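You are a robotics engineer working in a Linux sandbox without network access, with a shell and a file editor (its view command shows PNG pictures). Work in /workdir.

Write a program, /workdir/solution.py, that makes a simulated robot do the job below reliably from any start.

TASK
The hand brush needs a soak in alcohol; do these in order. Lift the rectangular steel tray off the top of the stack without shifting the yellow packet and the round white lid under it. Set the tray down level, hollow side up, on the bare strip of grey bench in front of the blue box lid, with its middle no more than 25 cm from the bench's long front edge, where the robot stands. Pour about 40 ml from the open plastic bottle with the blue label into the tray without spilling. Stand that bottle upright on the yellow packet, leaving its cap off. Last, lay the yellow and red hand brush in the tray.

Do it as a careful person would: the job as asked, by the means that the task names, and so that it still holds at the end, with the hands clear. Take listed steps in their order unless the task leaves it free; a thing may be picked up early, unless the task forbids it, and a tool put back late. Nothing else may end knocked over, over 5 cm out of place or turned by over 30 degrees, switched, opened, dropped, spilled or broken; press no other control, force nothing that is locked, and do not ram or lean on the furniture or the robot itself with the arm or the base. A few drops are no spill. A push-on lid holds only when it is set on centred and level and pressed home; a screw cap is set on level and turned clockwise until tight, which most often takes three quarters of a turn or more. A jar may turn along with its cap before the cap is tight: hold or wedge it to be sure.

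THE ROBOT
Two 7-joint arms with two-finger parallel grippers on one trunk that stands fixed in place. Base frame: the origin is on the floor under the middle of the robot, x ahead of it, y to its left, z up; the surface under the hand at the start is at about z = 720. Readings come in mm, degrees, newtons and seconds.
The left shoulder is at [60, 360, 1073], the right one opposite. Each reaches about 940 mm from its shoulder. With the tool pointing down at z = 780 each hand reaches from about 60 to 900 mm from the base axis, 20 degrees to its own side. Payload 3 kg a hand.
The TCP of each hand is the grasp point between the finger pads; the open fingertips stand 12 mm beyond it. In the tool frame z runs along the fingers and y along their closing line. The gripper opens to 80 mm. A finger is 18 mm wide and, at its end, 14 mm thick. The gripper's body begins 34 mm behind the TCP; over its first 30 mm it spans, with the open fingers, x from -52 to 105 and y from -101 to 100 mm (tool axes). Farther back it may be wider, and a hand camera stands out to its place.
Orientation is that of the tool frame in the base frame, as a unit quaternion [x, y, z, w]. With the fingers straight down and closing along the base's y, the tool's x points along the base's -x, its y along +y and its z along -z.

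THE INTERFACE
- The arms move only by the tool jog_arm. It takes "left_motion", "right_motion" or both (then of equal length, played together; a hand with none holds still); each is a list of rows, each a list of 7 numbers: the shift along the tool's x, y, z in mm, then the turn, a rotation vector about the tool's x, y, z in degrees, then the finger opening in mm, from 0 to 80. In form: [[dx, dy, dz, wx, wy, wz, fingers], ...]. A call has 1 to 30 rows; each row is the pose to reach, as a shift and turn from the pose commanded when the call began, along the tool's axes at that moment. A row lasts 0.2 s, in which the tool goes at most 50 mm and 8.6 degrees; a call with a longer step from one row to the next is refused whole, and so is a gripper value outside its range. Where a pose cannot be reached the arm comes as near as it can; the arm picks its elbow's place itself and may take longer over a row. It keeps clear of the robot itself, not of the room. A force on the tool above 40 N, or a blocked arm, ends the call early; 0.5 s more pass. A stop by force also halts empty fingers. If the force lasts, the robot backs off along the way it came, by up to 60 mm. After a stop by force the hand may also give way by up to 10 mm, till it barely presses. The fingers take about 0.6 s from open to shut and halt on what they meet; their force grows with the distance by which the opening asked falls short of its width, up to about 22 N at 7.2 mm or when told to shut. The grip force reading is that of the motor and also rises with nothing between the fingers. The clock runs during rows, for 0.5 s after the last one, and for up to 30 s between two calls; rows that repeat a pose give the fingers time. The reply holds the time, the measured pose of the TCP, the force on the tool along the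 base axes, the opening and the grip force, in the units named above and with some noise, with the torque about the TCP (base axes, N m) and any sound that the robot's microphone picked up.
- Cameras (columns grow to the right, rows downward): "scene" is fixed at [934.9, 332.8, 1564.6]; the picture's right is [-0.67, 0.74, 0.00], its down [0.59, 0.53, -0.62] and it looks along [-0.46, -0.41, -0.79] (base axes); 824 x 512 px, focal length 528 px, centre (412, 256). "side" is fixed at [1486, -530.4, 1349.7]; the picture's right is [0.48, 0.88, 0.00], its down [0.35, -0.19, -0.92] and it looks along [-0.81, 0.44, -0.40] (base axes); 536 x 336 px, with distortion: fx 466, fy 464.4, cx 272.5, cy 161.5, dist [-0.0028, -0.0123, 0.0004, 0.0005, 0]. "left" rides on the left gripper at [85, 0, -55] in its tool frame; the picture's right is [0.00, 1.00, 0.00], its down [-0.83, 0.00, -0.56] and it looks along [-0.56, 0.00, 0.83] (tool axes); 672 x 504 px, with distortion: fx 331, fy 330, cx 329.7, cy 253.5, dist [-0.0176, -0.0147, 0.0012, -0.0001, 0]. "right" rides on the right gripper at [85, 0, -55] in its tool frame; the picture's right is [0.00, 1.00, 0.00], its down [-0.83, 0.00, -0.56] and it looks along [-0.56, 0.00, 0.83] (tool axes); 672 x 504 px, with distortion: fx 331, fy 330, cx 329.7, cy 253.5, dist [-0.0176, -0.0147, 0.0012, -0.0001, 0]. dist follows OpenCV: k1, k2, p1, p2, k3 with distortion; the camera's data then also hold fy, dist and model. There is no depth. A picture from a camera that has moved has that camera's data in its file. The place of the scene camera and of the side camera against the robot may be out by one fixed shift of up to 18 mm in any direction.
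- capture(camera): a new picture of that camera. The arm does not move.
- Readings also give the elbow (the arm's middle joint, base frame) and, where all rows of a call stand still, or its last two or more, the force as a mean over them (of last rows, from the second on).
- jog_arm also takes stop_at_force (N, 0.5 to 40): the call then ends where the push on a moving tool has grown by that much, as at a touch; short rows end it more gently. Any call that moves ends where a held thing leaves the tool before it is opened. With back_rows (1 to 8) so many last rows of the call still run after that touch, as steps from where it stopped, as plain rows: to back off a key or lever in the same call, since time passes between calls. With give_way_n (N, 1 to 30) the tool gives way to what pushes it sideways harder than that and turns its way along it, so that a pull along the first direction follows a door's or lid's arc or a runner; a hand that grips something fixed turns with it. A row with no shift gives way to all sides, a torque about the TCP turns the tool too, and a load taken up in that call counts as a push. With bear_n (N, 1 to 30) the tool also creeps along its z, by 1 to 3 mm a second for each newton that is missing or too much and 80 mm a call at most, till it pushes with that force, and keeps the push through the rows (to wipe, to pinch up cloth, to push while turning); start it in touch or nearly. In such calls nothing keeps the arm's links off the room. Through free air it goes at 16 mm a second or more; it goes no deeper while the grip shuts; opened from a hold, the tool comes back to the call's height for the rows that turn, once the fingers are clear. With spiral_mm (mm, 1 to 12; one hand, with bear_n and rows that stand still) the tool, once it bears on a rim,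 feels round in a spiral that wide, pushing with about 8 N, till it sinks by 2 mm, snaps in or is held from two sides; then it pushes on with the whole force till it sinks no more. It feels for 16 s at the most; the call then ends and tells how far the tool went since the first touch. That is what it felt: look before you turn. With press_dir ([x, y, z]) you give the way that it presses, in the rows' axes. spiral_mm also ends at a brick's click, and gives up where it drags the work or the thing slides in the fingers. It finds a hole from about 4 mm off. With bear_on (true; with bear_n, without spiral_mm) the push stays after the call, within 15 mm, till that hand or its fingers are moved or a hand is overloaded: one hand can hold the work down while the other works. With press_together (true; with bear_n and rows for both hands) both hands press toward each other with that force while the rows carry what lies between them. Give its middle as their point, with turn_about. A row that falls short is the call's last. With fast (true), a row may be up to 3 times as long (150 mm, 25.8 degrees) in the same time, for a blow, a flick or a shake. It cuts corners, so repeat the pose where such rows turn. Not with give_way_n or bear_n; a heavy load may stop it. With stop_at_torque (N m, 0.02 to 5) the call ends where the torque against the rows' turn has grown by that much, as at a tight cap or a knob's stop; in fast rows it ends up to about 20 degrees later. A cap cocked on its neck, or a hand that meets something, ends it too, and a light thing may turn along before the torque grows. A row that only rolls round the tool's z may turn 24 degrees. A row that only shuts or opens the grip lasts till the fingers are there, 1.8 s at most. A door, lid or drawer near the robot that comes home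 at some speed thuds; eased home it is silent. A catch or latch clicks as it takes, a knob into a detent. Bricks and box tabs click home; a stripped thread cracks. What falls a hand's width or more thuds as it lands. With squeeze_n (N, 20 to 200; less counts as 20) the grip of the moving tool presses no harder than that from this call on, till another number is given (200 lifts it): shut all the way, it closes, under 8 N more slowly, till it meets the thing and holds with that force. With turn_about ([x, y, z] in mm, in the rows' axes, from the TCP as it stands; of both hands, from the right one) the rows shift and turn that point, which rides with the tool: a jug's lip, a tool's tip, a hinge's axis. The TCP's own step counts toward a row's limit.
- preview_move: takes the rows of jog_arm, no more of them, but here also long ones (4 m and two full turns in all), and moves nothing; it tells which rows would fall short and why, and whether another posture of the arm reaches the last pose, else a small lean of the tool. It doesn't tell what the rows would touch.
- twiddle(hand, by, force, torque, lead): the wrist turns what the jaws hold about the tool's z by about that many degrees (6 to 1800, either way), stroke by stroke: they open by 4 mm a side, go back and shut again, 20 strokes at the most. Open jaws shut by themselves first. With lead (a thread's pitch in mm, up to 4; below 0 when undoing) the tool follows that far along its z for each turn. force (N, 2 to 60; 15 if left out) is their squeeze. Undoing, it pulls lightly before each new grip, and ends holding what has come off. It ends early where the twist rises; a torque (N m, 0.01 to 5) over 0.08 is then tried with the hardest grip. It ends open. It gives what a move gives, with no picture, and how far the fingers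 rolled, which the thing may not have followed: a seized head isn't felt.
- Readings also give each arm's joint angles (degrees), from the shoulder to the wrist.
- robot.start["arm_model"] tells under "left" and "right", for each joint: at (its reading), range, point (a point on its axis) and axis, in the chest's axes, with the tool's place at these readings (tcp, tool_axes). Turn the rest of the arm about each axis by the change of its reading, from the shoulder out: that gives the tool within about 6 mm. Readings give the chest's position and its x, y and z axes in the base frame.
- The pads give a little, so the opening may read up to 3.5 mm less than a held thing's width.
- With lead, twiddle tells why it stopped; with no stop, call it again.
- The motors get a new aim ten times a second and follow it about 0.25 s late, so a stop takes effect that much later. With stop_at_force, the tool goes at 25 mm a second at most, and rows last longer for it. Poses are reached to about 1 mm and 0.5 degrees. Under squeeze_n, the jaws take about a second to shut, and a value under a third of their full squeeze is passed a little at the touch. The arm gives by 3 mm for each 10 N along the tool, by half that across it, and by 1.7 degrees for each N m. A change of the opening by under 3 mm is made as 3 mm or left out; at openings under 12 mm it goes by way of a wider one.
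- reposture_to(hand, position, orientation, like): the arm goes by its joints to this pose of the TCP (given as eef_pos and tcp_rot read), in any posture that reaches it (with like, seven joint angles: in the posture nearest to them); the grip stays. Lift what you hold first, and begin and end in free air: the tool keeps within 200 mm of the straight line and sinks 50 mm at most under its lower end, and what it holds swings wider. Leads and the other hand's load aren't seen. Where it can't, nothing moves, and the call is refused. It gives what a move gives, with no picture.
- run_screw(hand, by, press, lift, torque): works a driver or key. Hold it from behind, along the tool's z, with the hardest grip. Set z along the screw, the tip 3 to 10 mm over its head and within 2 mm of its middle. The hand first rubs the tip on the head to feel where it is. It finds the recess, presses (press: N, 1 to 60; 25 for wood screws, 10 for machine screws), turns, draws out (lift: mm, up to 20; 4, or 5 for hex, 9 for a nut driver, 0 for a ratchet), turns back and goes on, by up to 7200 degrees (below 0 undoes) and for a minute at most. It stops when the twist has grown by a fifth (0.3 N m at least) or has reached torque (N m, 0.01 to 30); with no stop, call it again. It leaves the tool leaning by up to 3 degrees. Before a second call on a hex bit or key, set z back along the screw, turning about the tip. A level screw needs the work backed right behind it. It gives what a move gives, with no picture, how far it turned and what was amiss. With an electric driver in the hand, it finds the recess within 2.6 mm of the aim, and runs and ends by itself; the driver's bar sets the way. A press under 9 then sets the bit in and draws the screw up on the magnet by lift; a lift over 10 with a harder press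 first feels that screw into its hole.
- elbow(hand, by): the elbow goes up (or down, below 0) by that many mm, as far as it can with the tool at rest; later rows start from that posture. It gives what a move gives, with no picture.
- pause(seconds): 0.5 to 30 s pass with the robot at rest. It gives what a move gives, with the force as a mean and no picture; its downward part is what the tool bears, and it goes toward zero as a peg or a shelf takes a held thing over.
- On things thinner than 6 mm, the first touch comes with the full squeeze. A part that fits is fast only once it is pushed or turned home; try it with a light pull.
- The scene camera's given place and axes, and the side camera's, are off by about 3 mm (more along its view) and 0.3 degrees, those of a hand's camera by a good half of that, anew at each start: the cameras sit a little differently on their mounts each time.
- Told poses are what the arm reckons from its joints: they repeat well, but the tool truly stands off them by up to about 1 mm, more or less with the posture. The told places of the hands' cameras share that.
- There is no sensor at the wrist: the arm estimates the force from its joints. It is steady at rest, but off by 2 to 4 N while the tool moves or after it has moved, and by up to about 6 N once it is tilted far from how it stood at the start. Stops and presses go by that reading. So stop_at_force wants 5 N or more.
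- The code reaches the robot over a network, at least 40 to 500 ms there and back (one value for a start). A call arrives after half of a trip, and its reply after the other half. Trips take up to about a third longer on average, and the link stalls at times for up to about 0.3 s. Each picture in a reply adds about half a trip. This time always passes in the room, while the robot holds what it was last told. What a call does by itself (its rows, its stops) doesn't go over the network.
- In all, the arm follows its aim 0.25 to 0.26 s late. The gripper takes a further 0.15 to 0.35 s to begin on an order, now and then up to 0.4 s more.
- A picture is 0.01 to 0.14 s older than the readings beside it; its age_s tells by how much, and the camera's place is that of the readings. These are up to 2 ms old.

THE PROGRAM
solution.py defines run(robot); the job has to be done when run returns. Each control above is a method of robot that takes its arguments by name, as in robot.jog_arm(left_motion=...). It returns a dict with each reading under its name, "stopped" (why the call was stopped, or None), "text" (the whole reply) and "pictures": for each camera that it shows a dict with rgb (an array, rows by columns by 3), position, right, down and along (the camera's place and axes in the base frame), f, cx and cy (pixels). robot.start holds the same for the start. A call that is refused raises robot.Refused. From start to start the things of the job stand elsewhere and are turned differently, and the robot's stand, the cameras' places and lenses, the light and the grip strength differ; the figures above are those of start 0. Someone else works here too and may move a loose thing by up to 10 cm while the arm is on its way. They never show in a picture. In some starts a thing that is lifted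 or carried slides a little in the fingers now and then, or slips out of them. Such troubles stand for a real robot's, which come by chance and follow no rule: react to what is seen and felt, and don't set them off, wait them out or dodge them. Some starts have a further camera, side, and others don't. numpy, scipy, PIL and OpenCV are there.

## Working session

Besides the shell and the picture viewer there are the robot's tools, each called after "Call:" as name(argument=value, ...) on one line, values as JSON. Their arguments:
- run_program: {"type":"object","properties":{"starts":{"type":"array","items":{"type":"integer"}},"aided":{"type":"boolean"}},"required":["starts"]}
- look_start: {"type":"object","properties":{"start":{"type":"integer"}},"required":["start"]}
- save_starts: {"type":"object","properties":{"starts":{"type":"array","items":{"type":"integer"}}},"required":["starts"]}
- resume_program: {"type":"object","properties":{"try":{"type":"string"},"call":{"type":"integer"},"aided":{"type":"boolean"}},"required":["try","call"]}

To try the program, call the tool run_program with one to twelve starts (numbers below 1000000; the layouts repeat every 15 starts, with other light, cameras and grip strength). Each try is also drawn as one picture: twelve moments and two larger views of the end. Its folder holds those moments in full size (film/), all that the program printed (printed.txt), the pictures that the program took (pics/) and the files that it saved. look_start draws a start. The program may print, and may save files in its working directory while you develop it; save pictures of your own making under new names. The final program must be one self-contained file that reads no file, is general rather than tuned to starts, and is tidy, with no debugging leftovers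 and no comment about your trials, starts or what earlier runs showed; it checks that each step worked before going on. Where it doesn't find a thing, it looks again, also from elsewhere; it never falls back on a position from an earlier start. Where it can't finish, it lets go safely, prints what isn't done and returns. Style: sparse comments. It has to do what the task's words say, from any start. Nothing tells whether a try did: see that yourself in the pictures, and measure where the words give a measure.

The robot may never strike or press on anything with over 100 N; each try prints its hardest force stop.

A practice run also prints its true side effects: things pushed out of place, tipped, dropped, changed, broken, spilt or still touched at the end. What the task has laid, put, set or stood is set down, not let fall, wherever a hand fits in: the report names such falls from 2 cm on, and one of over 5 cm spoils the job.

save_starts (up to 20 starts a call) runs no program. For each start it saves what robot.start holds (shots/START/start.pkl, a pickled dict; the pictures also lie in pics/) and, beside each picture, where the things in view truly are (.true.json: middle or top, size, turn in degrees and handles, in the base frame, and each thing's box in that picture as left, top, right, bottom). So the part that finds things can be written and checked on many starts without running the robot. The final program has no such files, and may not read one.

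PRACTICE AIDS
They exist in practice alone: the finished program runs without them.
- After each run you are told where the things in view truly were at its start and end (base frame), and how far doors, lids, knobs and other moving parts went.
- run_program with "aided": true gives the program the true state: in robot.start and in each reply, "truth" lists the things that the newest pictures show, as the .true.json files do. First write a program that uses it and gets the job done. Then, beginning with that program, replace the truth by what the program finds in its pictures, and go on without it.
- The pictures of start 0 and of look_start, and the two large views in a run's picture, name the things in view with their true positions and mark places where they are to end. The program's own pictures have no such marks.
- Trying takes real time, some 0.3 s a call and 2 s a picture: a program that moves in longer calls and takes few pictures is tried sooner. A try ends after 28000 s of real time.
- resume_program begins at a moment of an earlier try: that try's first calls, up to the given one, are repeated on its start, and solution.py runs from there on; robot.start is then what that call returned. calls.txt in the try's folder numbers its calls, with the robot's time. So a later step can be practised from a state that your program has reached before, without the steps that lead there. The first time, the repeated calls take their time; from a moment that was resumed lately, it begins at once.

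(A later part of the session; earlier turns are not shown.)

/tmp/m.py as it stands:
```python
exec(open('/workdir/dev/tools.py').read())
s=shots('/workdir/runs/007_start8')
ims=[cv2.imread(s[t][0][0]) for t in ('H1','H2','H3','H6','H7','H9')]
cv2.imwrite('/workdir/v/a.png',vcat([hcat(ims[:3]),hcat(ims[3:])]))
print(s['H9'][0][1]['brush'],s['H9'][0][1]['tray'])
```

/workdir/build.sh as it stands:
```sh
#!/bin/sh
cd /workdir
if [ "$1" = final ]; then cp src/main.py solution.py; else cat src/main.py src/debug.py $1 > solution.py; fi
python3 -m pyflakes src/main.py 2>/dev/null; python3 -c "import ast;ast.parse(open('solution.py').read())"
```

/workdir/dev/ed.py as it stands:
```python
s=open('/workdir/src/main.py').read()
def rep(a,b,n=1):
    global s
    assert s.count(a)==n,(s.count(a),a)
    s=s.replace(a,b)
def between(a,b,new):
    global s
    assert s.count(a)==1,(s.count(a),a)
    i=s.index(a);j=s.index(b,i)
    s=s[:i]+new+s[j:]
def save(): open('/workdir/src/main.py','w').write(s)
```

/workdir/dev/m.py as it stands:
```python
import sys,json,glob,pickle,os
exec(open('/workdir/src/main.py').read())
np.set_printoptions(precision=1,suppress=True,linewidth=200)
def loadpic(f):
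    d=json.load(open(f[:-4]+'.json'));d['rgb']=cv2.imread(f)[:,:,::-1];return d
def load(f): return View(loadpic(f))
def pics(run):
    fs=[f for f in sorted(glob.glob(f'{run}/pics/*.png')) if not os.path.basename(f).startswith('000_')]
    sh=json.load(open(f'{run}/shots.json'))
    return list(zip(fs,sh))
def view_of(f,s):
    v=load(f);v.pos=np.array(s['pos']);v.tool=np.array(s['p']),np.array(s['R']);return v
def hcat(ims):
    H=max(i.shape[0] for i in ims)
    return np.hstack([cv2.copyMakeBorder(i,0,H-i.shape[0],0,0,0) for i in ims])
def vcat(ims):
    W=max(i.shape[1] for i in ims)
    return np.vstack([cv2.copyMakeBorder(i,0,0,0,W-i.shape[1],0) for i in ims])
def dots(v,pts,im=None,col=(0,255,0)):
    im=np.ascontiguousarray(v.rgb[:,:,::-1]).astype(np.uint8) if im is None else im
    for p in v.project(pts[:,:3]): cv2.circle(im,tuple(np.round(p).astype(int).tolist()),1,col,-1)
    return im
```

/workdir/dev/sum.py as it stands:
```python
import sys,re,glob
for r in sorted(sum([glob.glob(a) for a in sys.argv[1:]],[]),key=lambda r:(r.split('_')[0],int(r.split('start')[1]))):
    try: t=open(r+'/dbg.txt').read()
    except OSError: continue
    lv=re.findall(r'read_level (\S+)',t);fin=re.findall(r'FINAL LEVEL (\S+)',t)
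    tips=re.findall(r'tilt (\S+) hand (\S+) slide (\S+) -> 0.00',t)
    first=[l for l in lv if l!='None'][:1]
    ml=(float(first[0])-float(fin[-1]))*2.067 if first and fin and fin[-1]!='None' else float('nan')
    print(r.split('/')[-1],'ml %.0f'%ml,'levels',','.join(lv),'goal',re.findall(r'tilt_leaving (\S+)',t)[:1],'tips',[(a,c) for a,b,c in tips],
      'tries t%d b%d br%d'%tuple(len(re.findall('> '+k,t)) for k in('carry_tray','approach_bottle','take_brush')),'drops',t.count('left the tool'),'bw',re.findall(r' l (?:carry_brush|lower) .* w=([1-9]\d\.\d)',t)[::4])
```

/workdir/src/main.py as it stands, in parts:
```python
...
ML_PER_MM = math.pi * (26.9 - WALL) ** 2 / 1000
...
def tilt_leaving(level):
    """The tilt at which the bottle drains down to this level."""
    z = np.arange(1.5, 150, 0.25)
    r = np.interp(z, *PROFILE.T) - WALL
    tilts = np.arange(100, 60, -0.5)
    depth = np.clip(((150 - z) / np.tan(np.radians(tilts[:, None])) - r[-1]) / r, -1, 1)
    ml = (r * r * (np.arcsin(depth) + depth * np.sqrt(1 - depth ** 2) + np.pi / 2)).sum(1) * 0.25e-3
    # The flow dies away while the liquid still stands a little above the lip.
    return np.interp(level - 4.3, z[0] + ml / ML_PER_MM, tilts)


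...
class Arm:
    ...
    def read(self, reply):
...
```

```bash
cd /workdir; sed -n 800,1120p src/main.py; cat src/debug.py; cat dev/dose.py
```

```text
            self.set_bottle_down(self.ground(self.foot), self.bottle_heading())
        except Retake:
            self.shed_bottle()

    def with_bottle(self, action):
        """Does the action with the bottle in hand, taking it anew if it slips or the tray has to be put right."""
        for _ in range(8):
            try:
                if self.bottle is None:
                    if self.tray_astray():
                        self.place_tray()
                    self.take_bottle()
                if not self.bottle.loose() and not self.tray_astray():
                    return action()
                self.put_bottle_back()
            except Retake:
                pass
            except Dropped:
                self.shed_bottle()
                self.locate_bottle()
        raise Failed('the bottle keeps slipping')

    def carry_bottle(self, foot, heading):
        """Carries the bottle upright, round the back of the stack rather than over it."""
        here, axes = self.bottle.pose()
        spots = [foot]
        if min(apart(here, self.stack), apart(foot, self.stack)) > 60:
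            a, b = bearing(here - self.stack), bearing(foot - self.stack)
            turns = sorted((t for t in (-45, 0, 45) if min(a, b) + 10 < t < max(a, b) - 10), reverse=bool(a > b))
            spots = [at_height(self.stack + 140 * flat(t), foot[2]) for t in turns] + spots
        headings = np.linspace(bearing(axes[:, 0]), heading, len(spots) + 1)[1:]
        self.right.follow([self.bottle.hand_for(p, rot(UP, h)) for p, h in zip(spots, headings)], step=20, turn=4)

    def watch_from(self, offset):
        p = at_height(self.tray, 945) + [15, 150, 0] + offset
        if np.linalg.norm(p - self.left.p) > 15:
            self.left.go(p, downward(-90))

    def spot_tray(self, view):
        found = find_tray([view], self.tray, 130, [BENCH + RIM_HEIGHT], least=0.33)
        if found:
            self.tray, self.tray_axes = found
        return bool(found)

    def watch_tray(self):
        """Looks for the tray on the bench with the left hand; tells how far it has moved."""
        before = self.tray
        for offset in ([0, 0, 0], [70, 0, 30], [-20, 30, 70]):
            self.watch_from(offset)
            if self.spot_tray(self.left.look()):
                return apart(before, self.tray)
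        raise Failed('the tray is not where it was set down')

    def pouring(self, tilt):
        """The bottle's pose at this tilt: upright beside the tray, and from 50 degrees on with its lip over it."""
        ahead = flat(POUR_HEADING)
        axes = rot(UP, POUR_HEADING) @ rot([0, 1, 0], tilt)
        floor = 24 if apart(self.tray - 155 * ahead, self.stack) > 110 else 50
        t, early = math.radians(tilt), max(0, 1 - tilt / 50)
        z = max(150 * math.cos(t) + 13 * math.sin(t) + floor, 42) + 32 * early
        lip = at_height(self.tray, BENCH + z) - (5 + 100 * early) * ahead
        return lip - axes @ [14, 0, 150], axes

    def tilt_now(self):
        axis = self.bottle.pose()[1][:, 2]
        return math.degrees(math.atan2(axis @ flat(POUR_HEADING), axis[2]))

    def tip(self, end, pace):
        start = self.tilt_now()
        tilts = np.linspace(start, end, math.ceil(abs(end - start) / pace) + 1)
        self.right.follow([self.bottle.hand_for(*self.pouring(t)) for t in (*tilts[1:], end)], step=20, turn=4.5)

    def drain(self, goal):
        """Tips the bottle to the goal tilt and lets it run out; gives up if it slides in the fingers."""
        for short, pace in ((36, 4), (20, 2), (8, 1.5), (4.5, 0.6), (2.3, 0.4), (0.7, 0.4), (0.15, 0.4), (0, 0.4)):
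            if goal - short > self.tilt_now() + 0.15:
                self.tip(goal - short, pace)
                self.bottle.check()
            if self.bottle.slid or short == 36 and self.watch_tray() > 8:
                return False
        self.right.pause(5)
        self.bottle.check()
        return not self.bottle.slid

    def settled_signs(self):
        """Holds the bottle upright and looks at its level."""
        self.bottle.check()
        self.right.move(*self.bottle.hand_for(*self.pouring(0)), step=10, turn=2)
        self.right.pause(2)
        return [self.bottle.level_signs() for _ in range(2)]

    def check_for_pouring(self):
        self.watch_tray()
        if self.bottle.loose() or self.tray_astray():
            raise Retake('the bottle or the tray has shifted')

    def dose(self):
        self.check_for_pouring()
        self.carry_bottle(self.pouring(0)[0], POUR_HEADING)
        for _ in range(4):
            self.signs += self.settled_signs()
            self.first_level = self.first_level or read_level(self.signs)
            if self.first_level:
                break
        else:
            raise Failed('the level in the bottle cannot be read')
        wanted = self.first_level - DOSE_ML / ML_PER_MM
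        goal = tilt_leaving(wanted)
        for _ in range(8):
            self.check_for_pouring()
            drained = self.drain(goal)
            self.tip(0, 3.7)
            level = read_level(self.settled_signs(), wanted - 12, self.first_level + 3)
            missing = (level - wanted) * ML_PER_MM if level else 0 if drained else DOSE_ML
            if missing < (6 if drained else 1):
                return level or wanted
            if drained:
                goal += min(1.0, 0.7 * (tilt_leaving(wanted) - tilt_leaving(level)))
        raise Failed('too little ran out of the bottle')

    def pour(self):
        level = self.with_bottle(self.dose)
        print(f'Poured about {(self.first_level - level) * ML_PER_MM:.0f} ml.')

    def set_bottle_down(self, spot, heading):
        """Stands the bottle on the spot and backs off; gives the pictures taken on the way."""
        arm, upright = self.right, rot(UP, heading)
        self.bottle.check()
        arm.move(*self.bottle.hand_for(spot + 9 * UP, upright), step=8, turn=2)
        self.bottle.check()
        arm.lower(*self.bottle.hand_for(spot, upright))
        arm.set_fingers(80)
        self.bottle, p, views = None, arm.p, []
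        for back, up in ((60, 5), (110, 25), (150, 30)):
            arm.move(p - back * flat(heading) + up * UP, step=15)
            views.append(arm.look())
        return views

    def bring_to_packet(self):
        spot = at_height(self.stack, PACKET_TOP)
        for offset in ([0, 0, 0], [0, 0, 0], [60, 0, 50], [-20, -30, 80], [0, -70, 110]):
            self.carry_bottle(at_height(spot, CARRY_HEIGHT), STAND_HEADING)
            self.watch_from(offset)
            packet = find_packet(self.left.look(), spot)
            if packet is not None and apart(packet, spot) < 12:
                break
            spot = spot if packet is None else packet
        else:
            raise Failed('the yellow packet was not found')
        return spot, self.set_bottle_down(spot, STAND_HEADING)

    def stand_bottle(self):
        spot, views = self.with_bottle(self.bring_to_packet)
        foot, fit = snap(views, standing_bottle, spot, [4, 4, 1])
        self.right.go(*RIGHT_PARK)
        if fit < 0.22 or apart(foot, spot) > 15:
            raise Failed('the bottle is not seen upright on the packet')

    def locate_brush(self, near):
        """The brush's grip and head direction, and the view that shows them."""
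        arm = self.left
        for lookout in (None, ([560, 180, 1060], downward(-10, 5)), ([480, 300, 1070], downward(-60)),
                        ([640, 60, 1040], downward(-30))):
            if lookout:
                arm.travel(*lookout)
                found = find_brush(arm.look(), np.array([650, 150, BENCH + BRUSH_TOP]), 450)
                near = found and found[0]
            if near is None:
                continue
            poses = [(at_height(near + [dx, -15, 0], 925), downward(-10)) for dx in (-35, 20, -90, -140)]
            for pose in [pose for pose in poses if pose[0][0] > 370 and arm.reaches(*pose)][:1]:
                arm.travel(*pose)
                view = arm.look()
                found = find_brush(view, at_height(near, BENCH + BRUSH_TOP), 220)
                if found:
                    return *found, view
        raise Failed('the brush was not found')

    def brush_grasp(self, grip, head):
        """The hand's pose across the brush's head, slanted no more than its reach demands."""
        bottom = max(grip[2] - BRUSH_TOP, BENCH)
        middle = at_height(grip + 32 * head, bottom + BRUSH_TOP - 2.5)
        # Where the tray's wall runs between the fingers, their tips stay above it.
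        rim = np.abs((placed(RIM, self.tray, self.tray_axes)[:, :3] - middle) @ rot(UP, bearing(head)))
        floor = max(bottom, BENCH + RIM_HEIGHT + 2) if np.any((rim[:, 0] < 15) & (rim[:, 1] < 39)) else bottom
        shoulder = self.left.chain.points[1]
        outward = unit(at_height(middle - shoulder, 0))
        side = np.sign(np.cross(head, -UP) @ outward)
        ways = sorted((1, -1), key=lambda s: abs(wrapped(bearing(s * head) + 50)))
        slants = [(0, 0)] * (apart(middle, shoulder) < 600) + [(12, 7), (13, 12), (15, 13), (17, 14), (20, 14)]
        for lean, swing in slants:
            for way in ways:
                R = rot(head, lean * side) @ downward(bearing(way * head), swing)
                tips = grid([-9, 9], [-35, 35], [12]) @ R[2]
                p = middle + R[:, 2] * (max(floor + 1 - tips.min(), bottom + 17) - middle[2]) / R[2, 2]
                if self.left.reaches(p + 3 * outward, R):
                    return p, R
        raise Failed('the brush is out of reach')

    def take_brush(self, grip, head, first):
        """Closes in on the brush and grips it; gives its grip's middle and its head's direction."""
        arm = self.left
        for back, opening in ((120, 80), (45, 42)):
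            p, R = self.brush_grasp(grip, head)
            arm.opening = opening
            arm.move(p - back * R[:, 2], R, step=25)
            view = arm.look()
            found = find_brush(view, grip, 160)
            if not found:
                return None
            rays = np.array([(point - v.pos) / (point - v.pos)[2] for point, v in ((grip, first), (found[0], view))])
            split = rays[0] - rays[1]
            rise = split @ (found[0] - grip) / (split @ split + 0.02)
            rise = np.clip(rise, BENCH - grip[2], 60) if abs(rise) > 9 else 0
            grip, before = found[0] + rise * rays[1], grip + rise * rays[0]
            if apart(grip, before) > 8 or found[1] @ head < 0.97:
                return None
            head = found[1]
        arm.move(*self.brush_grasp(grip, head), step=6, stop_at_force=12)
        return (grip, head) if arm.grasp(20, 40) else None

    def bristle_side(self):
        """For a brush that is held by its faces: along which sign of the tool's y the bristles point."""
        spots = grid(np.arange(-20, 20.0), np.arange(-11, 12.0), [0])
        view = self.left.look()
        back = sample(view.coloured(['red', 'yellow']), view.project(self.left.p + spots @ self.left.R.T))
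        return -np.sign(back @ spots[:, 1])

    def brush_release(self, grip, head):
        """The hand's pose that lays the held brush lengthwise into the tray."""
        arm = self.left
        lengthwise = self.tray_axes[:, 0] * np.sign(self.tray_axes[1, 0] * (arm.R[:, 0] @ head))
        turn = rot(UP, bearing(lengthwise) - bearing(head))
        held = arm.p - at_height(grip, max(grip[2] - BRUSH_TOP, BENCH))
        p, R = at_height(self.tray, BENCH + 3) - 54 * lengthwise + turn @ held, turn @ arm.R
        axis, lean = np.cross(UP, R[:, 1]), math.degrees(math.asin(R[2, 1]))
        if arm.width < 26:
            # It lay on its side; let go leaning, with the handle on the rim, it rolls onto its bristles.
            side = self.bristle_side()
            for roll in (24, 19, 14):
                pose = p + 12 * UP - 8 * side * np.cross(axis, UP), rot(axis, lean + side * roll) @ R
                if arm.reaches(*pose):
                    return pose
        elif grip[2] < BENCH + 13:
            # It lay on its back, so the handle has to slope up over the rim.
            p, R = p + 11 * UP, rot(np.cross(UP, lengthwise), 10) @ R
        # The brush may settle flat against the leaning pads, so half of the lean is taken back.
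        return p, rot(axis, lean / 2) @ R

    def carry_brush(self, grip, head):
        arm = self.left
        goal, R = self.brush_release(grip, head)
        arm.move(arm.p + 20 * UP, step=6)
        arm.move(arm.p - 60 * arm.R[:, 2], step=15)
        short = (arm.p - goal) * min(1, 220 / (apart(arm.p, goal) + 1))
        arm.follow([(at_height(goal + short, arm.p[2]), R), (goal + 28 * UP, R), (goal + 14 * UP, R)], step=22)
        arm.lower(goal, R)

    def brush_in_tray(self):
        self.left.go(at_height(self.tray + [0, 30, 0], 930), downward(-90))
        view = self.left.look()
        if not self.spot_tray(view):
            self.watch_tray()
        found = find_brush(view, self.tray + 11 * UP, 160)
        if not found:
            return False
        grip, head = found
        middle, tip = (np.abs((grip + d * head - self.tray) @ self.tray_axes) for d in (30, 105))
        return max(middle[0] / 45, middle[1] / 25, tip[0] / 62, tip[1] / 32) < 1

    def lay_brush(self):
        arm, near = self.left, None
        self.watch_tray()
        for _ in range(6):
            grip, head, view = self.locate_brush(near)
            held, near = self.take_brush(grip, head, view), grip
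            if held:
                try:
                    self.carry_brush(*held)
                    arm.set_fingers(44)
                except Dropped:
                    arm.shed(44, BENCH + 23)
                near = arm.p
            arm.withdraw(900)
            if apart(near, self.tray) < 80 and self.brush_in_tray():
                arm.go(*LEFT_PARK)
                return
        raise Failed('the brush did not come to lie in the tray')

    def let_go(self):
        """Sets down whatever is still held."""
        if self.right.held_width:
            self.put_bottle_back()
        if self.left.held_width:
            self.left.shed(self.left.width + 18, BENCH + 14)
            self.left.withdraw(900)


def run(robot):
    job = Job(robot)
    steps = [('find the things', job.survey),
             ('move the tray from the stack to the bench', job.place_tray),
             ('pour the alcohol', job.pour),
             ('stand the bottle on the packet', job.stand_bottle),
             ('lay the brush in the tray', job.lay_brush)]
    for k, (_, step) in enumerate(steps):
        try:
            step()
        except (Failed, robot.Refused) as reason:
            print(f'Stopped: {reason}. Not done: {"; ".join(name for name, _ in steps[k:])}.')
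            try:
                job.let_go()
            except (Failed, robot.Refused) as trouble:
                print(f'Could not set everything down: {trouble}.')
            return
    print('All steps are done.')


import json as _json, os as _os, pickle as _pickle, sys as _sys
_log = open('dbg.txt', 'a')
def _say(*a):
    print(*a, file=_log, flush=True)
def _fmt(x):
    if isinstance(x, (tuple, list)): return '(' + ', '.join(_fmt(y) for y in x) + ')'
    if isinstance(x, np.ndarray):
        if x.shape == (3, 3): return 'R%s' % np.round(Rot.from_matrix(x).as_euler('ZYX', degrees=True), 1).tolist()
        return str(np.round(x, 2).tolist()) if x.size < 8 else 'arr'
    if isinstance(x, float): return '%.2f' % x
    return 'view' if isinstance(x, View) else str(x)
def _wrap(owner, name):
    f = getattr(owner, name) if not isinstance(owner, dict) else owner[name]
    def g(*a, **k):
        r = f(*a, **k)
        _say('  >', name, _fmt(r))
        return r
    owner.__setitem__(name, g) if isinstance(owner, dict) else setattr(owner, name, g)
for _n in ('find_tray', 'find_bottle', 'find_packet', 'find_brush', 'find_front_edge', 'read_level', 'tilt_leaving'): _wrap(globals(), _n)
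for _n in ('tray_grasp', 'carry_tray', 'approach_bottle', 'take_brush', 'brush_in_tray', 'drain', 'watch_tray'): _wrap(Job, _n)
_snap = snap
def snap(*a, **k):
    r = _snap(*a, **k)
    who = _sys._getframe(1).f_code.co_name
    if who not in ('<listcomp>', 'find_tray', 'find_bottle'): _say('    snap', who, _fmt(r))
    else: _fits.append(round(float(r[1]), 2))
    return r
_fits = []
def _depth():
    n, f = 0, _sys._getframe(1)
    while f: n, f = n + 1, f.f_back
    return n
_read = Arm.read
def _read2(self, reply):
    n = self.name
    if _fits: _say('    fits', sorted(_fits)[::-1][:5]); _fits.clear()
    who = [f for f in (_sys._getframe(i).f_code.co_name for i in range(1, 7) if _depth() > i) if f not in ('follow', 'move', '_read2', 'g')][0]
    if who != 'look': _say(f"{reply['time']:.0f} {n[0]} {who} {np.round(reply[n + '_eef_pos']).astype(int).tolist()} q={np.round(reply[n + '_joint angles']).astype(int).tolist()} w={reply[n + '_gripper_width']:.1f}", str(reply['stopped'] or '')[:90])
    _read(self, reply)
Arm.read = _read2
_look = Arm.look
_shots = []
def _look2(self):
    v = _look(self)
    who = [_sys._getframe(i).f_code.co_name for i in range(1, 4)]
    _shots.append(dict(who=who, hand=self.name, pos=v.pos.tolist(), p=self.p.tolist(), R=self.R.tolist()))
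    _json.dump(_shots, open('shots.json', 'w'))
    _say('    pic', len(_shots), self.name)
    return v
Arm.look = _look2
_ls = level_signs
_walls = []
def level_signs(view, foot, axis=UP):
    wall = arc(26.9 - WALL, 0, bearing(foot - view.pos) + np.arange(-85, 86.0))[:, :3]
    g = sample(view.grey, view.project(foot + wall + LEVELS[::-2, None, None] * axis / axis[2]))
    s = _ls(view, foot, axis)
    _walls.append((np.clip((g - np.median(g)) * 4 + 128, 0, 255).astype(np.uint8), s, _sys._getframe(2).f_code.co_name))
    _pickle.dump(_walls, open('walls.pkl', 'wb'))
    return s
_sbd = Job.set_bottle_down
def _sbd2(self, spot, heading):
    views = _sbd(self, spot, heading)
    foot, fit = _snap(views, standing_bottle, spot, [4, 4, 1])
    _say('FINAL LEVEL', end_level := read_level([level_signs(v, foot) for v in views]))
    return views
Job.set_bottle_down = _sbd2

_lower = Arm.lower
def _lower2(self, p, R):
    if self.name == 'left': self.look()
    return _lower(self, p, R)
Arm.lower = _lower2

_tip = Job.tip
def _tip2(self, end, pace):
    z = self.right.R[:, 2]
    _say('    tilt %.2f hand %.2f slide %.2f -> %.2f' % (self.tilt_now(), math.degrees(math.atan2(-z[2], z @ flat(POUR_HEADING))), self.bottle.slide[3], end))
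    return _tip(self, end, pace)
Job.tip = _tip2
exec(open('/workdir/dev/m.py').read())
import re
D=[]
for r in sorted(glob.glob('runs/01[4-9]*')+glob.glob('runs/0[2-9]*')):
    try: t=open(r+'/dbg.txt').read()
    except OSError: continue
    m=re.search(r'tilt_leaving (\S+)(?:(?!tilt_leaving).)*?> drain True\n\s+tilt (\S+) hand (\S+) slide (\S+) -> 0.00.*?read_level (\S+)',t,re.S)
    if not m or m.group(5)=='None': continue
    goal,tilt,hand,slide,lv=map(float,m.groups())
    wanted=np.interp(-goal,[-tilt_leaving(l) for l in np.arange(25,75,1.)],np.arange(25,75,1.))
    fin=re.findall(r'FINAL LEVEL (\S+)',t)
    D.append((goal,tilt,slide,wanted,lv,float(fin[-1]) if fin and fin[-1]!='None' else np.nan,int(r.split('start')[1])))
D=np.array(D);print(len(D))
pred=np.array([np.interp(-t,[-tilt_leaving(l) for l in np.arange(25,75,1.)],np.arange(25,75,1.)) for t in D[:,1]])
err=(D[:,3]-D[:,4])*ML_PER_MM
res=(pred-D[:,4])*ML_PER_MM
ok=np.abs(D[:,2])<1
print('all: err mean %.2f sd %.2f'%(err.mean(),err.std()),' unslid',ok.sum(),'mean %.2f sd %.2f'%(err[ok].mean(),err[ok].std()))
for name,cols in (('level',[D[:,3]-45]),('level+tilt',[D[:,3]-45,D[:,1]-D[:,0]]),('level+tilt+slide',[D[:,3]-45,D[:,1]-D[:,0],D[:,2]])):
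    A=np.c_[np.ones(len(D)),np.array(cols).T][ok];c=np.linalg.lstsq(A,err[ok],rcond=None)[0];print(name,np.round(c,2).tolist(),'sd %.2f'%(err[ok]-A@c).std())
for d,e in sorted(zip(D.tolist(),err),key=lambda x:x[0][3]): print('%d:%.0f:%+.0f%s'%(d[6],d[3],e,'' if abs(d[2])<1 else '*'),end=' ')
print('\nfinal-inhand',np.nanmean(D[:,5]-D[:,4]),np.nanstd(D[:,5]-D[:,4]))
```

```bash
cd /workdir; python3 dev/dose.py; python3 dev/sum.py 'runs/028*'; ls runs | tail -20; ls runs/028* | head -30
```

```text
47
all: err mean 0.20 sd 3.13  unslid 40 mean 0.25 sd 2.99
level [0.05, 0.25] sd 2.52
level+tilt [-0.03, 0.22, 8.14] sd 2.15
level+tilt+slide [-0.26, 0.22, 8.05, 2.67] sd 2.08
54:37:-2 60:37:-0 58:37:-3 30:38:+2 30:38:-1 30:38:-0 50:38:-4* 45:40:-5 22:41:-1 48:41:+0 61:41:-2 65:41:-3 36:42:+2 32:42:-1 32:42:-1 31:43:+6 38:43:-2 38:43:+1 29:44:-2 24:45:+0 27:45:-1 63:45:-4 29:45:+0 40:45:+1 37:45:+2 40:46:-3 59:46:+0 33:47:+0 57:47:+1 56:48:-4 43:48:-0 43:48:+4 49:48:-0* 21:49:+2 55:51:-2 39:52:+5* 44:53:-3* 47:54:+3* 35:55:+3* 46:55:-0 64:57:+4 23:57:+8 53:57:-0 62:58:+4 34:59:-5* 41:60:+7 41:60:+3 
final-inhand 0.6382978723404256 0.5830233714848837
028_start54 ml 38 levels 56.50,38.25,38.25 goal ['88.03'] tips [('88.12', '-0.18')] tries t1 b1 br1 drops 0 bw ['29.0', '29.0']
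028_start55 ml 36 levels 70.50,52.25,53.00 goal ['84.91'] tips [('84.86', '0.09')] tries t1 b1 br1 drops 0 bw ['29.3']
028_start56 ml 36 levels 67.00,49.50,49.75 goal ['85.68'] tips [('85.70', '-0.06')] tries t1 b1 br1 drops 0 bw ['29.2']
028_start57 ml 40 levels 66.00,46.25,46.50 goal ['85.90'] tips [('85.75', '0.19')] tries t1 b1 br1 drops 0 bw ['29.4']
028_start58 ml 35 levels 56.75,39.00,39.75 goal ['87.97'] tips [('88.02', '0.20')] tries t1 b1 br2 drops 1 bw ['29.2']
028_start59 ml 40 levels 65.25,45.75,46.00 goal ['86.06'] tips [('85.94', '0.16')] tries t1 b1 br1 drops 0 bw ['29.4']
028_start60 ml 40 levels 56.50,37.25,37.25 goal ['88.03'] tips [('88.01', '0.06')] tries t1 b1 br1 drops 0 bw ['29.2']
028_start61 ml 37 levels 60.50,42.25,42.50 goal ['87.12'] tips [('86.97', '0.13')] tries t1 b1 br1 drops 0 bw ['29.1']
028_start62 ml 43 levels 77.50,56.00,56.50 goal ['83.41'] tips [('83.29', '0.13')] tries t1 b1 br1 drops 0 bw ['28.9']
028_start63 ml 34 levels 64.00,46.75,47.75 goal ['86.34'] tips [('86.10', '0.17')] tries t1 b1 br1 drops 0 bw ['29.3']
028_start64 ml 43 levels 76.00,54.50,55.00 goal ['83.73'] tips [('83.72', '0.16')] tries t1 b1 br1 drops 0 bw ['29.4']
028_start65 ml 36 levels 60.75,43.00,43.25 goal ['87.06'] tips [('86.94', '0.09')] tries t1 b1 br1 drops 0 bw ['29.6']
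024_start49
024_start50
024_start51
024_start52
024_start53
025_start49
026_start51
027_start51
028_start54
028_start55
028_start56
028_start57
028_start58
028_start59
028_start60
028_start61
028_start62
028_start63
028_start64
028_start65
runs/028_start54:
calls.txt
dbg.txt
film
film.png
pics
printed.txt
shots.json
solution.py
walls.pkl

runs/028_start55:
calls.txt
dbg.txt
film
film.png
pics
printed.txt
shots.json
solution.py
walls.pkl

runs/028_start56:
calls.txt
dbg.txt
film
film.png
pics
printed.txt
shots.json
```

```bash
cd /workdir; python3 - <<'E'
exec(open('/workdir/dev/ed.py').read())
rep("""    # The flow dies away while the liquid still stands a little above the lip.
    return np.interp(level - 4.3, z[0] + ml / ML_PER_MM, tilts)""",
"""    # The flow dies away while the liquid still stands a little above the lip, more so at steep tilts.
    return np.interp(1.12 * level - 9.9, z[0] + ml / ML_PER_MM, tilts)""")
save()
E
./build.sh; diff src/main.py src/main_v4.py
```

```text
388,389c388,389
<     # The flow dies away while the liquid still stands a little above the lip, more so at steep tilts.
<     return np.interp(1.12 * level - 9.9, z[0] + ml / ML_PER_MM, tilts)
---
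>     # The flow dies away while the liquid still stands a little above the lip.
>     return np.interp(level - 4.3, z[0] + ml / ML_PER_MM, tilts)
```

Call:
run_program(starts=[66,67,68,69,70,71,72,73,74,75,76,77])

```text
start 66: the program ran to its end; ended at 146 s after 110 calls; force stops 0; side effects: none; picture: runs/029_start66/film.png
truly, at the start (base frame, mm): steel dish for used swabs middle [380.0, 0.0, 771.0], turned -90.0 degrees; bench front top [378.0, 170.0, 720.0], turned -90.0 degrees; alcohol refill bottle middle [362.0, -130.0, 795.0], turned 14.0 degrees; yellow taped packet middle [380.0, 0.0, 747.0], turned -90.0 degrees; yellow hand brush middle [820.0, 62.0, 732.0], turned -73.0 degrees; blue screw cap middle [500.0, -250.0, 728.0], turned -90.0 degrees; white wipe middle [775.0, -91.0, 750.0], its own corners [[769.0, -13.0, 747.0], [708.0, -155.0, 721.0], [822.0, -179.0, 720.0], [794.0, -19.0, 744.0]], 58% lying open; yellow tape roll middle [780.0, -48.0, 735.0], turned -50.0 degrees; black right sandal middle [716.0, 259.0, 760.0], turned 136.0 degrees; cream brush cup middle [610.0, -570.0, 768.0], turned -90.0 degrees; pale blue toothbrush middle [715.0, 91.0, 727.0], turned 95.0 degrees
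truly, at the end (base frame, mm): steel dish for used swabs middle [403.0, 211.0, 729.0], turned -90.0 degrees; bench front top [378.0, 170.0, 720.0], turned -90.0 degrees; alcohol refill bottle middle [376.0, -4.0, 837.0], turned 29.0 degrees; yellow taped packet middle [380.0, 0.0, 747.0], turned -90.0 degrees; yellow hand brush middle [399.0, 234.0, 738.0], turned -90.0 degrees; blue screw cap middle [500.0, -250.0, 728.0], turned -90.0 degrees; cream brush cup middle [610.0, -570.0, 768.0], turned -90.0 degrees; black right sandal middle [716.0, 259.0, 760.0], turned 136.0 degrees
truly, parts that move: steel pump dish slides from 0 (shut) to 6 (open) mm: -0 at the start, -0 to -0 on the way, -0 at the end
Poured about 40 ml.
All steps are done.

start 67: the program ran to its end; ended at 159 s after 110 calls; force stops 0; side effects: none; picture: runs/029_start67/film.png
truly, at the start (base frame, mm): steel dish for used swabs middle [380.0, 0.0, 771.0], turned -90.0 degrees; bench front top [378.0, 170.0, 720.0], turned -90.0 degrees; alcohol refill bottle middle [504.0, -39.0, 795.0], turned -101.0 degrees; yellow taped packet middle [380.0, 0.0, 747.0], turned -90.0 degrees; yellow hand brush middle [820.0, 62.0, 732.0], turned -73.0 degrees; blue screw cap middle [500.0, -250.0, 728.0], turned -90.0 degrees; black right sandal middle [716.0, 259.0, 760.0], turned 136.0 degrees; white pail lid middle [380.0, 0.0, 726.0], turned -90.0 degrees; pale blue toothbrush middle [715.0, 91.0, 727.0], turned 95.0 degrees; white wipe middle [775.0, -91.0, 750.0], its own corners [[769.0, -13.0, 747.0], [708.0, -155.0, 721.0], [822.0, -179.0, 720.0], [794.0, -19.0, 744.0]], 58% lying open; yellow tape roll middle [780.0, -48.0, 735.0], turned -50.0 degrees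; cream brush cup middle [610.0, -570.0, 768.0], turned -90.0 degrees
truly, at the end (base frame, mm): steel dish for used swabs middle [407.0, 215.0, 729.0], turned -90.0 degrees; bench front top [378.0, 170.0, 720.0], turned -90.0 degrees; alcohol refill bottle middle [382.0, -1.0, 837.0], turned -56.0 degrees; yellow taped packet middle [380.0, 0.0, 747.0], turned -90.0 degrees; yellow hand brush middle [407.0, 239.0, 738.0], turned -91.0 degrees; blue screw cap middle [500.0, -250.0, 728.0], turned -90.0 degrees; cream brush cup middle [610.0, -570.0, 768.0], turned -90.0 degrees; black right sandal middle [716.0, 259.0, 760.0], turned 136.0 degrees
truly, parts that move: steel pump dish slides from 0 (shut) to 6 (open) mm: -0 at the start, -0 to -0 on the way, -0 at the end
Poured about 43 ml.
All steps are done.

start 68: the program ran to its end; ended at 152 s after 111 calls; force stops 0; side effects: none; picture: runs/029_start68/film.png
truly, at the start (base frame, mm): steel dish for used swabs middle [430.0, 50.0, 771.0], turned -90.0 degrees; bench front top [428.0, 220.0, 720.0], turned -90.0 degrees; alcohol refill bottle middle [383.0, -257.0, 795.0], turned 8.0 degrees; yellow taped packet middle [430.0, 50.0, 747.0], turned -90.0 degrees; yellow hand brush middle [870.0, 112.0, 732.0], turned -73.0 degrees; blue screw cap middle [550.0, -200.0, 728.0], turned -90.0 degrees; black right sandal middle [766.0, 309.0, 760.0], turned 136.0 degrees; pale blue toothbrush middle [765.0, 141.0, 727.0], turned 95.0 degrees; white wipe middle [825.0, -41.0, 750.0], its own corners [[820.0, 37.0, 747.0], [758.0, -105.0, 721.0], [872.0, -129.0, 720.0], [844.0, 31.0, 744.0]], 58% lying open; yellow tape roll middle [830.0, 2.0, 735.0], turned -50.0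 degrees; white pail lid middle [430.0, 50.0, 726.0], turned -90.0 degrees; cream brush cup middle [660.0, -520.0, 768.0], turned -90.0 degrees; steel pump dish middle [980.0, 292.0, 815.0], slid to -0.0 (shut 0.0, open 6.0)
truly, at the end (base frame, mm): steel dish for used swabs middle [455.0, 262.0, 729.0], turned -90.0 degrees; bench front top [428.0, 220.0, 720.0], turned -90.0 degrees; alcohol refill bottle middle [429.0, 49.0, 837.0], turned 17.0 degrees; yellow taped packet middle [430.0, 50.0, 747.0], turned -90.0 degrees; yellow hand brush middle [453.0, 285.0, 738.0], turned -91.0 degrees; blue screw cap middle [550.0, -200.0, 728.0], turned -90.0 degrees; cream brush cup middle [660.0, -520.0, 768.0], turned -90.0 degrees; black right sandal middle [766.0, 309.0, 760.0], turned 136.0 degrees
truly, parts that move: steel pump dish slides from 0 (shut) to 6 (open) mm: -0 at the start, -0 to -0 on the way, -0 at the end
Poured about 42 ml.
All steps are done.

start 69: the program ran to its end; ended at 176 s after 127 calls; force stops 0; side effects: none; picture: runs/029_start69/film.png
truly, at the start (base frame, mm): steel dish for used swabs middle [430.0, 50.0, 771.0], turned -90.0 degrees; bench front top [428.0, 220.0, 720.0], turned -90.0 degrees; alcohol refill bottle middle [387.0, -306.0, 795.0], turned 5.0 degrees; yellow taped packet middle [430.0, 50.0, 747.0], turned -90.0 degrees; yellow hand brush middle [870.0, 112.0, 732.0], turned -73.0 degrees; blue screw cap middle [550.0, -200.0, 728.0], turned -90.0 degrees; black right sandal middle [766.0, 309.0, 760.0], turned 136.0 degrees; pale blue toothbrush middle [765.0, 141.0, 727.0], turned 95.0 degrees; white pail lid middle [430.0, 50.0, 726.0], turned -90.0 degrees
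truly, at the end (base frame, mm): steel dish for used swabs middle [455.0, 265.0, 729.0], turned -90.0 degrees; bench front top [428.0, 220.0, 720.0], turned -90.0 degrees; alcohol refill bottle middle [430.0, 47.0, 837.0], turned 15.0 degrees; yellow taped packet middle [430.0, 50.0, 747.0], turned -90.0 degrees; yellow hand brush middle [461.0, 294.0, 738.0], turned -93.0 degrees; blue screw cap middle [550.0, -200.0, 728.0], turned -90.0 degrees; cream brush cup middle [660.0, -520.0, 768.0], turned -90.0 degrees; black right sandal middle [766.0, 309.0, 760.0], turned 136.0 degrees
truly, parts that move: steel pump dish slides from 0 (shut) to 6 (open) mm: -0 at the start, -0 to -0 on the way, -0 at the end
Poured about 42 ml.
All steps are done.

start 70: the program ran to its end; ended at 215 s after 139 calls; force stops 0; side effects: none; picture: runs/029_start70/film.png
truly, at the start (base frame, mm): steel dish for used swabs middle [380.0, 0.0, 771.0], turned -90.0 degrees; bench front top [378.0, 170.0, 720.0], turned -90.0 degrees; alcohol refill bottle middle [469.0, -382.0, 795.0], turned -85.0 degrees; yellow taped packet middle [380.0, 0.0, 747.0], turned -90.0 degrees; yellow hand brush middle [820.0, 62.0, 732.0], turned -73.0 degrees; blue screw cap middle [500.0, -250.0, 728.0], turned -90.0 degrees; black right sandal middle [716.0, 260.0, 760.0], turned 136.0 degrees; pale blue toothbrush middle [715.0, 91.0, 727.0], turned 95.0 degrees; cream brush cup middle [610.0, -570.0, 768.0], turned -90.0 degrees; white wipe middle [775.0, -91.0, 750.0], its own corners [[770.0, -13.0, 747.0], [708.0, -155.0, 721.0], [822.0, -179.0, 720.0], [794.0, -19.0, 744.0]], 58% lying open; steel pump dish middle [930.0, 242.0, 815.0], slid to -0.0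 (shut 0.0, open 6.0); yellow tape roll middle [780.0, -48.0, 735.0], turned -50.0 degrees
truly, at the end (base frame, mm): steel dish for used swabs middle [406.0, 214.0, 729.0], turned -90.0 degrees; bench front top [378.0, 170.0, 720.0], turned -90.0 degrees; alcohol refill bottle middle [378.0, -3.0, 837.0], turned -49.0 degrees; yellow taped packet middle [380.0, 0.0, 747.0], turned -90.0 degrees; yellow hand brush middle [405.0, 238.0, 738.0], turned -91.0 degrees; blue screw cap middle [500.0, -250.0, 728.0], turned -90.0 degrees; cream brush cup middle [610.0, -570.0, 768.0], turned -90.0 degrees; black right sandal middle [716.0, 260.0, 760.0], turned 136.0 degrees
truly, parts that move: steel pump dish slides from 0 (shut) to 6 (open) mm: -0 at the start, -0 to -0 on the way, -0 at the end
Poured about 44 ml.
All steps are done.

start 71: the program ran to its end; ended at 166 s after 112 calls; force stops 0; side effects: none; picture: runs/029_start71/film.png
truly, at the start (base frame, mm): steel dish for used swabs middle [380.0, 0.0, 771.0], turned -90.0 degrees; bench front top [378.0, 170.0, 720.0], turned -90.0 degrees; alcohol refill bottle middle [287.0, -350.0, 795.0], turned 156.0 degrees; yellow taped packet middle [380.0, 0.0, 747.0], turned -90.0 degrees; yellow hand brush middle [820.0, 62.0, 732.0], turned -73.0 degrees; blue screw cap middle [500.0, -250.0, 728.0], turned -90.0 degrees; black right sandal middle [716.0, 259.0, 760.0], turned 136.0 degrees; pale blue toothbrush middle [715.0, 91.0, 727.0], turned 95.0 degrees; cream brush cup middle [610.0, -570.0, 768.0], turned -90.0 degrees; steel pump dish middle [930.0, 242.0, 815.0], slid to -0.0 (shut 0.0, open 6.0); steel pump collar middle [930.0, 242.0, 768.0], turned -81.0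 degrees; white wipe middle [775.0, -91.0, 750.0], its own corners [[769.0, -13.0, 747.0], [708.0, -155.0, 721.0], [822.0, -179.0, 720.0], [794.0, -19.0, 744.0]], 58% lying open; cotton swab middle [868.0, 389.0, 747.0], turned -74.0 degrees; cotton swab middle [867.0, 384.0, 741.0], turned -66.0 degrees; cotton swab middle [865.0, 395.0, 743.0], turned -99.0 degrees; cotton swab middle [870.0, 394.0, 743.0], turned -99.0 degrees
truly, at the end (base frame, mm): steel dish for used swabs middle [404.0, 213.0, 729.0], turned -90.0 degrees; bench front top [378.0, 170.0, 720.0], turned -90.0 degrees; alcohol refill bottle middle [379.0, -2.0, 837.0], turned 160.0 degrees; yellow taped packet middle [380.0, 0.0, 747.0], turned -90.0 degrees; yellow hand brush middle [402.0, 232.0, 737.0], turned -90.0 degrees; blue screw cap middle [500.0, -250.0, 728.0], turned -90.0 degrees; cream brush cup middle [610.0, -570.0, 768.0], turned -90.0 degrees; black right sandal middle [716.0, 259.0, 760.0], turned 136.0 degrees
truly, parts that move: steel pump dish slides from 0 (shut) to 6 (open) mm: -0 at the start, -0 to -0 on the way, -0 at the end
Poured about 36 ml.
All steps are done.

start 72: the program ran to its end; ended at 164 s after 112 calls; force stops 0; side effects: none; picture: runs/029_start72/film.png
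truly, at the start (base frame, mm): steel dish for used swabs middle [380.0, -50.0, 771.0], turned -90.0 degrees; bench front top [378.0, 120.0, 720.0], turned -90.0 degrees; alcohol refill bottle middle [348.0, -279.0, 795.0], turned 98.0 degrees; yellow taped packet middle [380.0, -50.0, 747.0], turned -90.0 degrees; yellow hand brush middle [820.0, 12.0, 732.0], turned -73.0 degrees; blue screw cap middle [500.0, -300.0, 728.0], turned -90.0 degrees; black right sandal middle [716.0, 209.0, 760.0], turned 136.0 degrees; white pail lid middle [380.0, -50.0, 726.0], turned -90.0 degrees; steel pump dish middle [930.0, 192.0, 815.0], slid to -0.0 (shut 0.0, open 6.0); white wipe middle [775.0, -141.0, 750.0], its own corners [[769.0, -63.0, 747.0], [708.0, -205.0, 721.0], [821.0, -229.0, 720.0], [794.0, -69.0, 744.0]], 58% lying open; steel pump collar middle [930.0, 192.0, 768.0], turned -81.0 degrees; cotton swab middle [868.0, 339.0, 747.0], turned -74.0 degrees; cotton swab middle [865.0, 345.0, 743.0], turned -99.0 degrees; pale blue toothbrush middle [715.0, 41.0, 727.0], turned 95.0 degrees; cotton swab middle [867.0, 334.0, 741.0], turned -66.0 degrees; cotton swab middle [870.0, 344.0, 743.0], turned -99.0 degrees
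truly, at the end (base frame, mm): steel dish for used swabs middle [406.0, 165.0, 729.0], turned -90.0 degrees; bench front top [378.0, 120.0, 720.0], turned -90.0 degrees; alcohol refill bottle middle [379.0, -52.0, 837.0], turned 110.0 degrees; yellow taped packet middle [380.0, -50.0, 747.0], turned -90.0 degrees; yellow hand brush middle [404.0, 188.0, 738.0], turned -91.0 degrees; blue screw cap middle [500.0, -300.0, 728.0], turned -90.0 degrees; cream brush cup middle [610.0, -620.0, 768.0], turned -90.0 degrees; white pail lid middle [380.0, -50.0, 726.0], turned -90.0 degrees
truly, parts that move: steel pump dish slides from 0 (shut) to 6 (open) mm: -0 at the start, -0 to -0 on the way, -0 at the end
Poured about 43 ml.
All steps are done.

start 73: the program ran to its end; ended at 229 s after 139 calls; force stops 0; side effects: none; picture: runs/029_start73/film.png
truly, at the start (base frame, mm): steel dish for used swabs middle [380.0, 0.0, 771.0], turned -90.0 degrees; bench front top [378.0, 170.0, 720.0], turned -90.0 degrees; alcohol refill bottle middle [346.0, -385.0, 795.0], turned -36.0 degrees; yellow taped packet middle [380.0, 0.0, 747.0], turned -90.0 degrees; yellow hand brush middle [820.0, 62.0, 732.0], turned -73.0 degrees; blue screw cap middle [500.0, -250.0, 728.0], turned -90.0 degrees; white pail lid middle [380.0, 0.0, 726.0], turned -90.0 degrees; pale blue toothbrush middle [715.0, 91.0, 727.0], turned 95.0 degrees; black right sandal middle [716.0, 260.0, 760.0], turned 136.0 degrees; cream brush cup middle [610.0, -570.0, 768.0], turned -90.0 degrees
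truly, at the end (base frame, mm): steel dish for used swabs middle [404.0, 214.0, 729.0], turned -90.0 degrees; bench front top [378.0, 170.0, 720.0], turned -90.0 degrees; alcohol refill bottle middle [380.0, -4.0, 837.0], turned -21.0 degrees; yellow taped packet middle [380.0, 0.0, 747.0], turned -90.0 degrees; yellow hand brush middle [404.0, 235.0, 738.0], turned -90.0 degrees; blue screw cap middle [500.0, -250.0, 728.0], turned -90.0 degrees; cream brush cup middle [610.0, -570.0, 768.0], turned -90.0 degrees; black right sandal middle [716.0, 260.0, 760.0], turned 136.0 degrees
truly, parts that move: steel pump dish slides from 0 (shut) to 6 (open) mm: -0 at the start, -0 to -0 on the way, -0 at the end
Poured about 35 ml.
All steps are done.

start 74: the program ran to its end; ended at 161 s after 112 calls; force stops 0; side effects: none; picture: runs/029_start74/film.png
truly, at the start (base frame, mm): steel dish for used swabs middle [380.0, 50.0, 771.0], turned -90.0 degrees; bench front top [378.0, 220.0, 720.0], turned -90.0 degrees; alcohol refill bottle middle [456.0, -298.0, 795.0], turned 76.0 degrees; yellow taped packet middle [380.0, 50.0, 747.0], turned -90.0 degrees; yellow hand brush middle [820.0, 112.0, 732.0], turned -73.0 degrees; blue screw cap middle [500.0, -200.0, 728.0], turned -90.0 degrees; black right sandal middle [716.0, 309.0, 760.0], turned 136.0 degrees
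truly, at the end (base frame, mm): steel dish for used swabs middle [404.0, 264.0, 729.0], turned -91.0 degrees; bench front top [378.0, 220.0, 720.0], turned -90.0 degrees; alcohol refill bottle middle [378.0, 44.0, 837.0], turned 110.0 degrees; yellow taped packet middle [380.0, 50.0, 747.0], turned -90.0 degrees; yellow hand brush middle [405.0, 284.0, 737.0], turned -91.0 degrees; blue screw cap middle [500.0, -200.0, 728.0], turned -90.0 degrees; cream brush cup middle [610.0, -520.0, 768.0], turned -90.0 degrees; black right sandal middle [716.0, 309.0, 760.0], turned 136.0 degrees
truly, parts that move: steel pump dish slides from 0 (shut) to 6 (open) mm: -0 at the start, -0 to -0 on the way, -0 at the end
Poured about 44 ml.
All steps are done.

start 75: the program ran to its end; ended at 147 s after 112 calls; force stops 0; side effects: none; picture: runs/029_start75/film.png
truly, at the start (base frame, mm): steel dish for used swabs middle [380.0, 0.0, 771.0], turned -90.0 degrees; bench front top [378.0, 170.0, 720.0], turned -90.0 degrees; alcohol refill bottle middle [275.0, -195.0, 795.0], turned 88.0 degrees; yellow taped packet middle [380.0, 0.0, 747.0], turned -90.0 degrees; yellow hand brush middle [820.0, 62.0, 732.0], turned -73.0 degrees; blue screw cap middle [500.0, -250.0, 728.0], turned -90.0 degrees; black right sandal middle [716.0, 259.0, 760.0], turned 136.0 degrees; pale blue toothbrush middle [715.0, 91.0, 727.0], turned 95.0 degrees; white wipe middle [775.0, -91.0, 750.0], its own corners [[769.0, -13.0, 747.0], [708.0, -155.0, 721.0], [822.0, -179.0, 720.0], [794.0, -19.0, 744.0]], 58% lying open; steel pump dish middle [930.0, 242.0, 815.0], slid to -0.0 (shut 0.0, open 6.0); steel pump collar middle [930.0, 242.0, 768.0],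 turned -81.0 degrees; yellow tape roll middle [780.0, -48.0, 735.0], turned -50.0 degrees; white pail lid middle [380.0, 0.0, 726.0], turned -90.0 degrees; cotton swab middle [868.0, 389.0, 747.0], turned -74.0 degrees; cotton swab middle [867.0, 384.0, 741.0], turned -66.0 degrees; cotton swab middle [865.0, 395.0, 743.0], turned -99.0 degrees
truly, at the end (base frame, mm): steel dish for used swabs middle [405.0, 215.0, 729.0], turned -90.0 degrees; bench front top [378.0, 170.0, 720.0], turned -90.0 degrees; alcohol refill bottle middle [379.0, -5.0, 837.0], turned 90.0 degrees; yellow taped packet middle [380.0, 0.0, 747.0], turned -90.0 degrees; yellow hand brush middle [405.0, 237.0, 738.0], turned -91.0 degrees; blue screw cap middle [500.0, -250.0, 728.0], turned -90.0 degrees; cream brush cup middle [610.0, -570.0, 768.0], turned -90.0 degrees; black right sandal middle [716.0, 259.0, 760.0], turned 136.0 degrees
truly, parts that move: steel pump dish slides from 0 (shut) to 6 (open) mm: -0 at the start, -0 to -0 on the way, -0 at the end
Poured about 44 ml.
All steps are done.

start 76: the program ran to its end; ended at 164 s after 110 calls; force stops 0; side effects: none; picture: runs/029_start76/film.png
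truly, at the start (base frame, mm): steel dish for used swabs middle [430.0, 50.0, 771.0], turned -90.0 degrees; bench front top [428.0, 220.0, 720.0], turned -90.0 degrees; alcohol refill bottle middle [386.0, -75.0, 795.0], turned -88.0 degrees; yellow taped packet middle [430.0, 50.0, 747.0], turned -90.0 degrees; yellow hand brush middle [870.0, 112.0, 732.0], turned -73.0 degrees; blue screw cap middle [550.0, -200.0, 728.0], turned -90.0 degrees; black right sandal middle [766.0, 310.0, 760.0], turned 136.0 degrees; white wipe middle [825.0, -41.0, 750.0], its own corners [[820.0, 37.0, 747.0], [758.0, -105.0, 721.0], [872.0, -129.0, 720.0], [844.0, 31.0, 744.0]], 58% lying open; yellow tape roll middle [830.0, 2.0, 735.0], turned -50.0 degrees; pale blue toothbrush middle [765.0, 141.0, 727.0], turned 95.0 degrees; white pail lid middle [430.0, 50.0, 726.0], turned -90.0 degrees
truly, at the end (base frame, mm): steel dish for used swabs middle [454.0, 265.0, 729.0], turned -90.0 degrees; bench front top [428.0, 220.0, 720.0], turned -90.0 degrees; alcohol refill bottle middle [429.0, 48.0, 837.0], turned -78.0 degrees; yellow taped packet middle [430.0, 50.0, 747.0], turned -90.0 degrees; yellow hand brush middle [454.0, 289.0, 738.0], turned -91.0 degrees; blue screw cap middle [550.0, -200.0, 728.0], turned -90.0 degrees; cream brush cup middle [660.0, -520.0, 768.0], turned -90.0 degrees; black right sandal middle [766.0, 310.0, 760.0], turned 136.0 degrees
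truly, parts that move: steel pump dish slides from 0 (shut) to 6 (open) mm: -0 at the start, -0 to -0 on the way, -0 at the end
Poured about 40 ml.
All steps are done.

start 77: the program ran to its end; ended at 144 s after 112 calls; force stops 0; side effects: none; picture: runs/029_start77/film.png
truly, at the start (base frame, mm): steel dish for used swabs middle [430.0, 50.0, 771.0], turned -90.0 degrees; bench front top [428.0, 220.0, 720.0], turned -90.0 degrees; alcohol refill bottle middle [393.0, -254.0, 795.0], turned 8.0 degrees; yellow taped packet middle [430.0, 50.0, 747.0], turned -90.0 degrees; yellow hand brush middle [870.0, 112.0, 732.0], turned -73.0 degrees; blue screw cap middle [550.0, -200.0, 728.0], turned -90.0 degrees; black right sandal middle [766.0, 310.0, 760.0], turned 136.0 degrees; white wipe middle [825.0, -41.0, 750.0], its own corners [[820.0, 37.0, 747.0], [758.0, -105.0, 721.0], [872.0, -129.0, 720.0], [844.0, 31.0, 744.0]], 58% lying open; pale blue toothbrush middle [765.0, 141.0, 727.0], turned 95.0 degrees; yellow tape roll middle [830.0, 2.0, 735.0], turned -50.0 degrees; white pail lid middle [430.0, 50.0, 726.0], turned -90.0 degrees
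truly, at the end (base frame, mm): steel dish for used swabs middle [455.0, 265.0, 729.0], turned -90.0 degrees; bench front top [428.0, 220.0, 720.0], turned -90.0 degrees; alcohol refill bottle middle [429.0, 46.0, 837.0], turned 20.0 degrees; yellow taped packet middle [430.0, 50.0, 747.0], turned -90.0 degrees; yellow hand brush middle [453.0, 288.0, 738.0], turned -90.0 degrees; blue screw cap middle [550.0, -200.0, 728.0], turned -90.0 degrees; cream brush cup middle [660.0, -520.0, 768.0], turned -90.0 degrees; black right sandal middle [766.0, 310.0, 760.0], turned 136.0 degrees
truly, parts that move: steel pump dish slides from 0 (shut) to 6 (open) mm: -0 at the start, -0 to -0 on the way, -0 at the end
Poured about 45 ml.
All steps are done.
```

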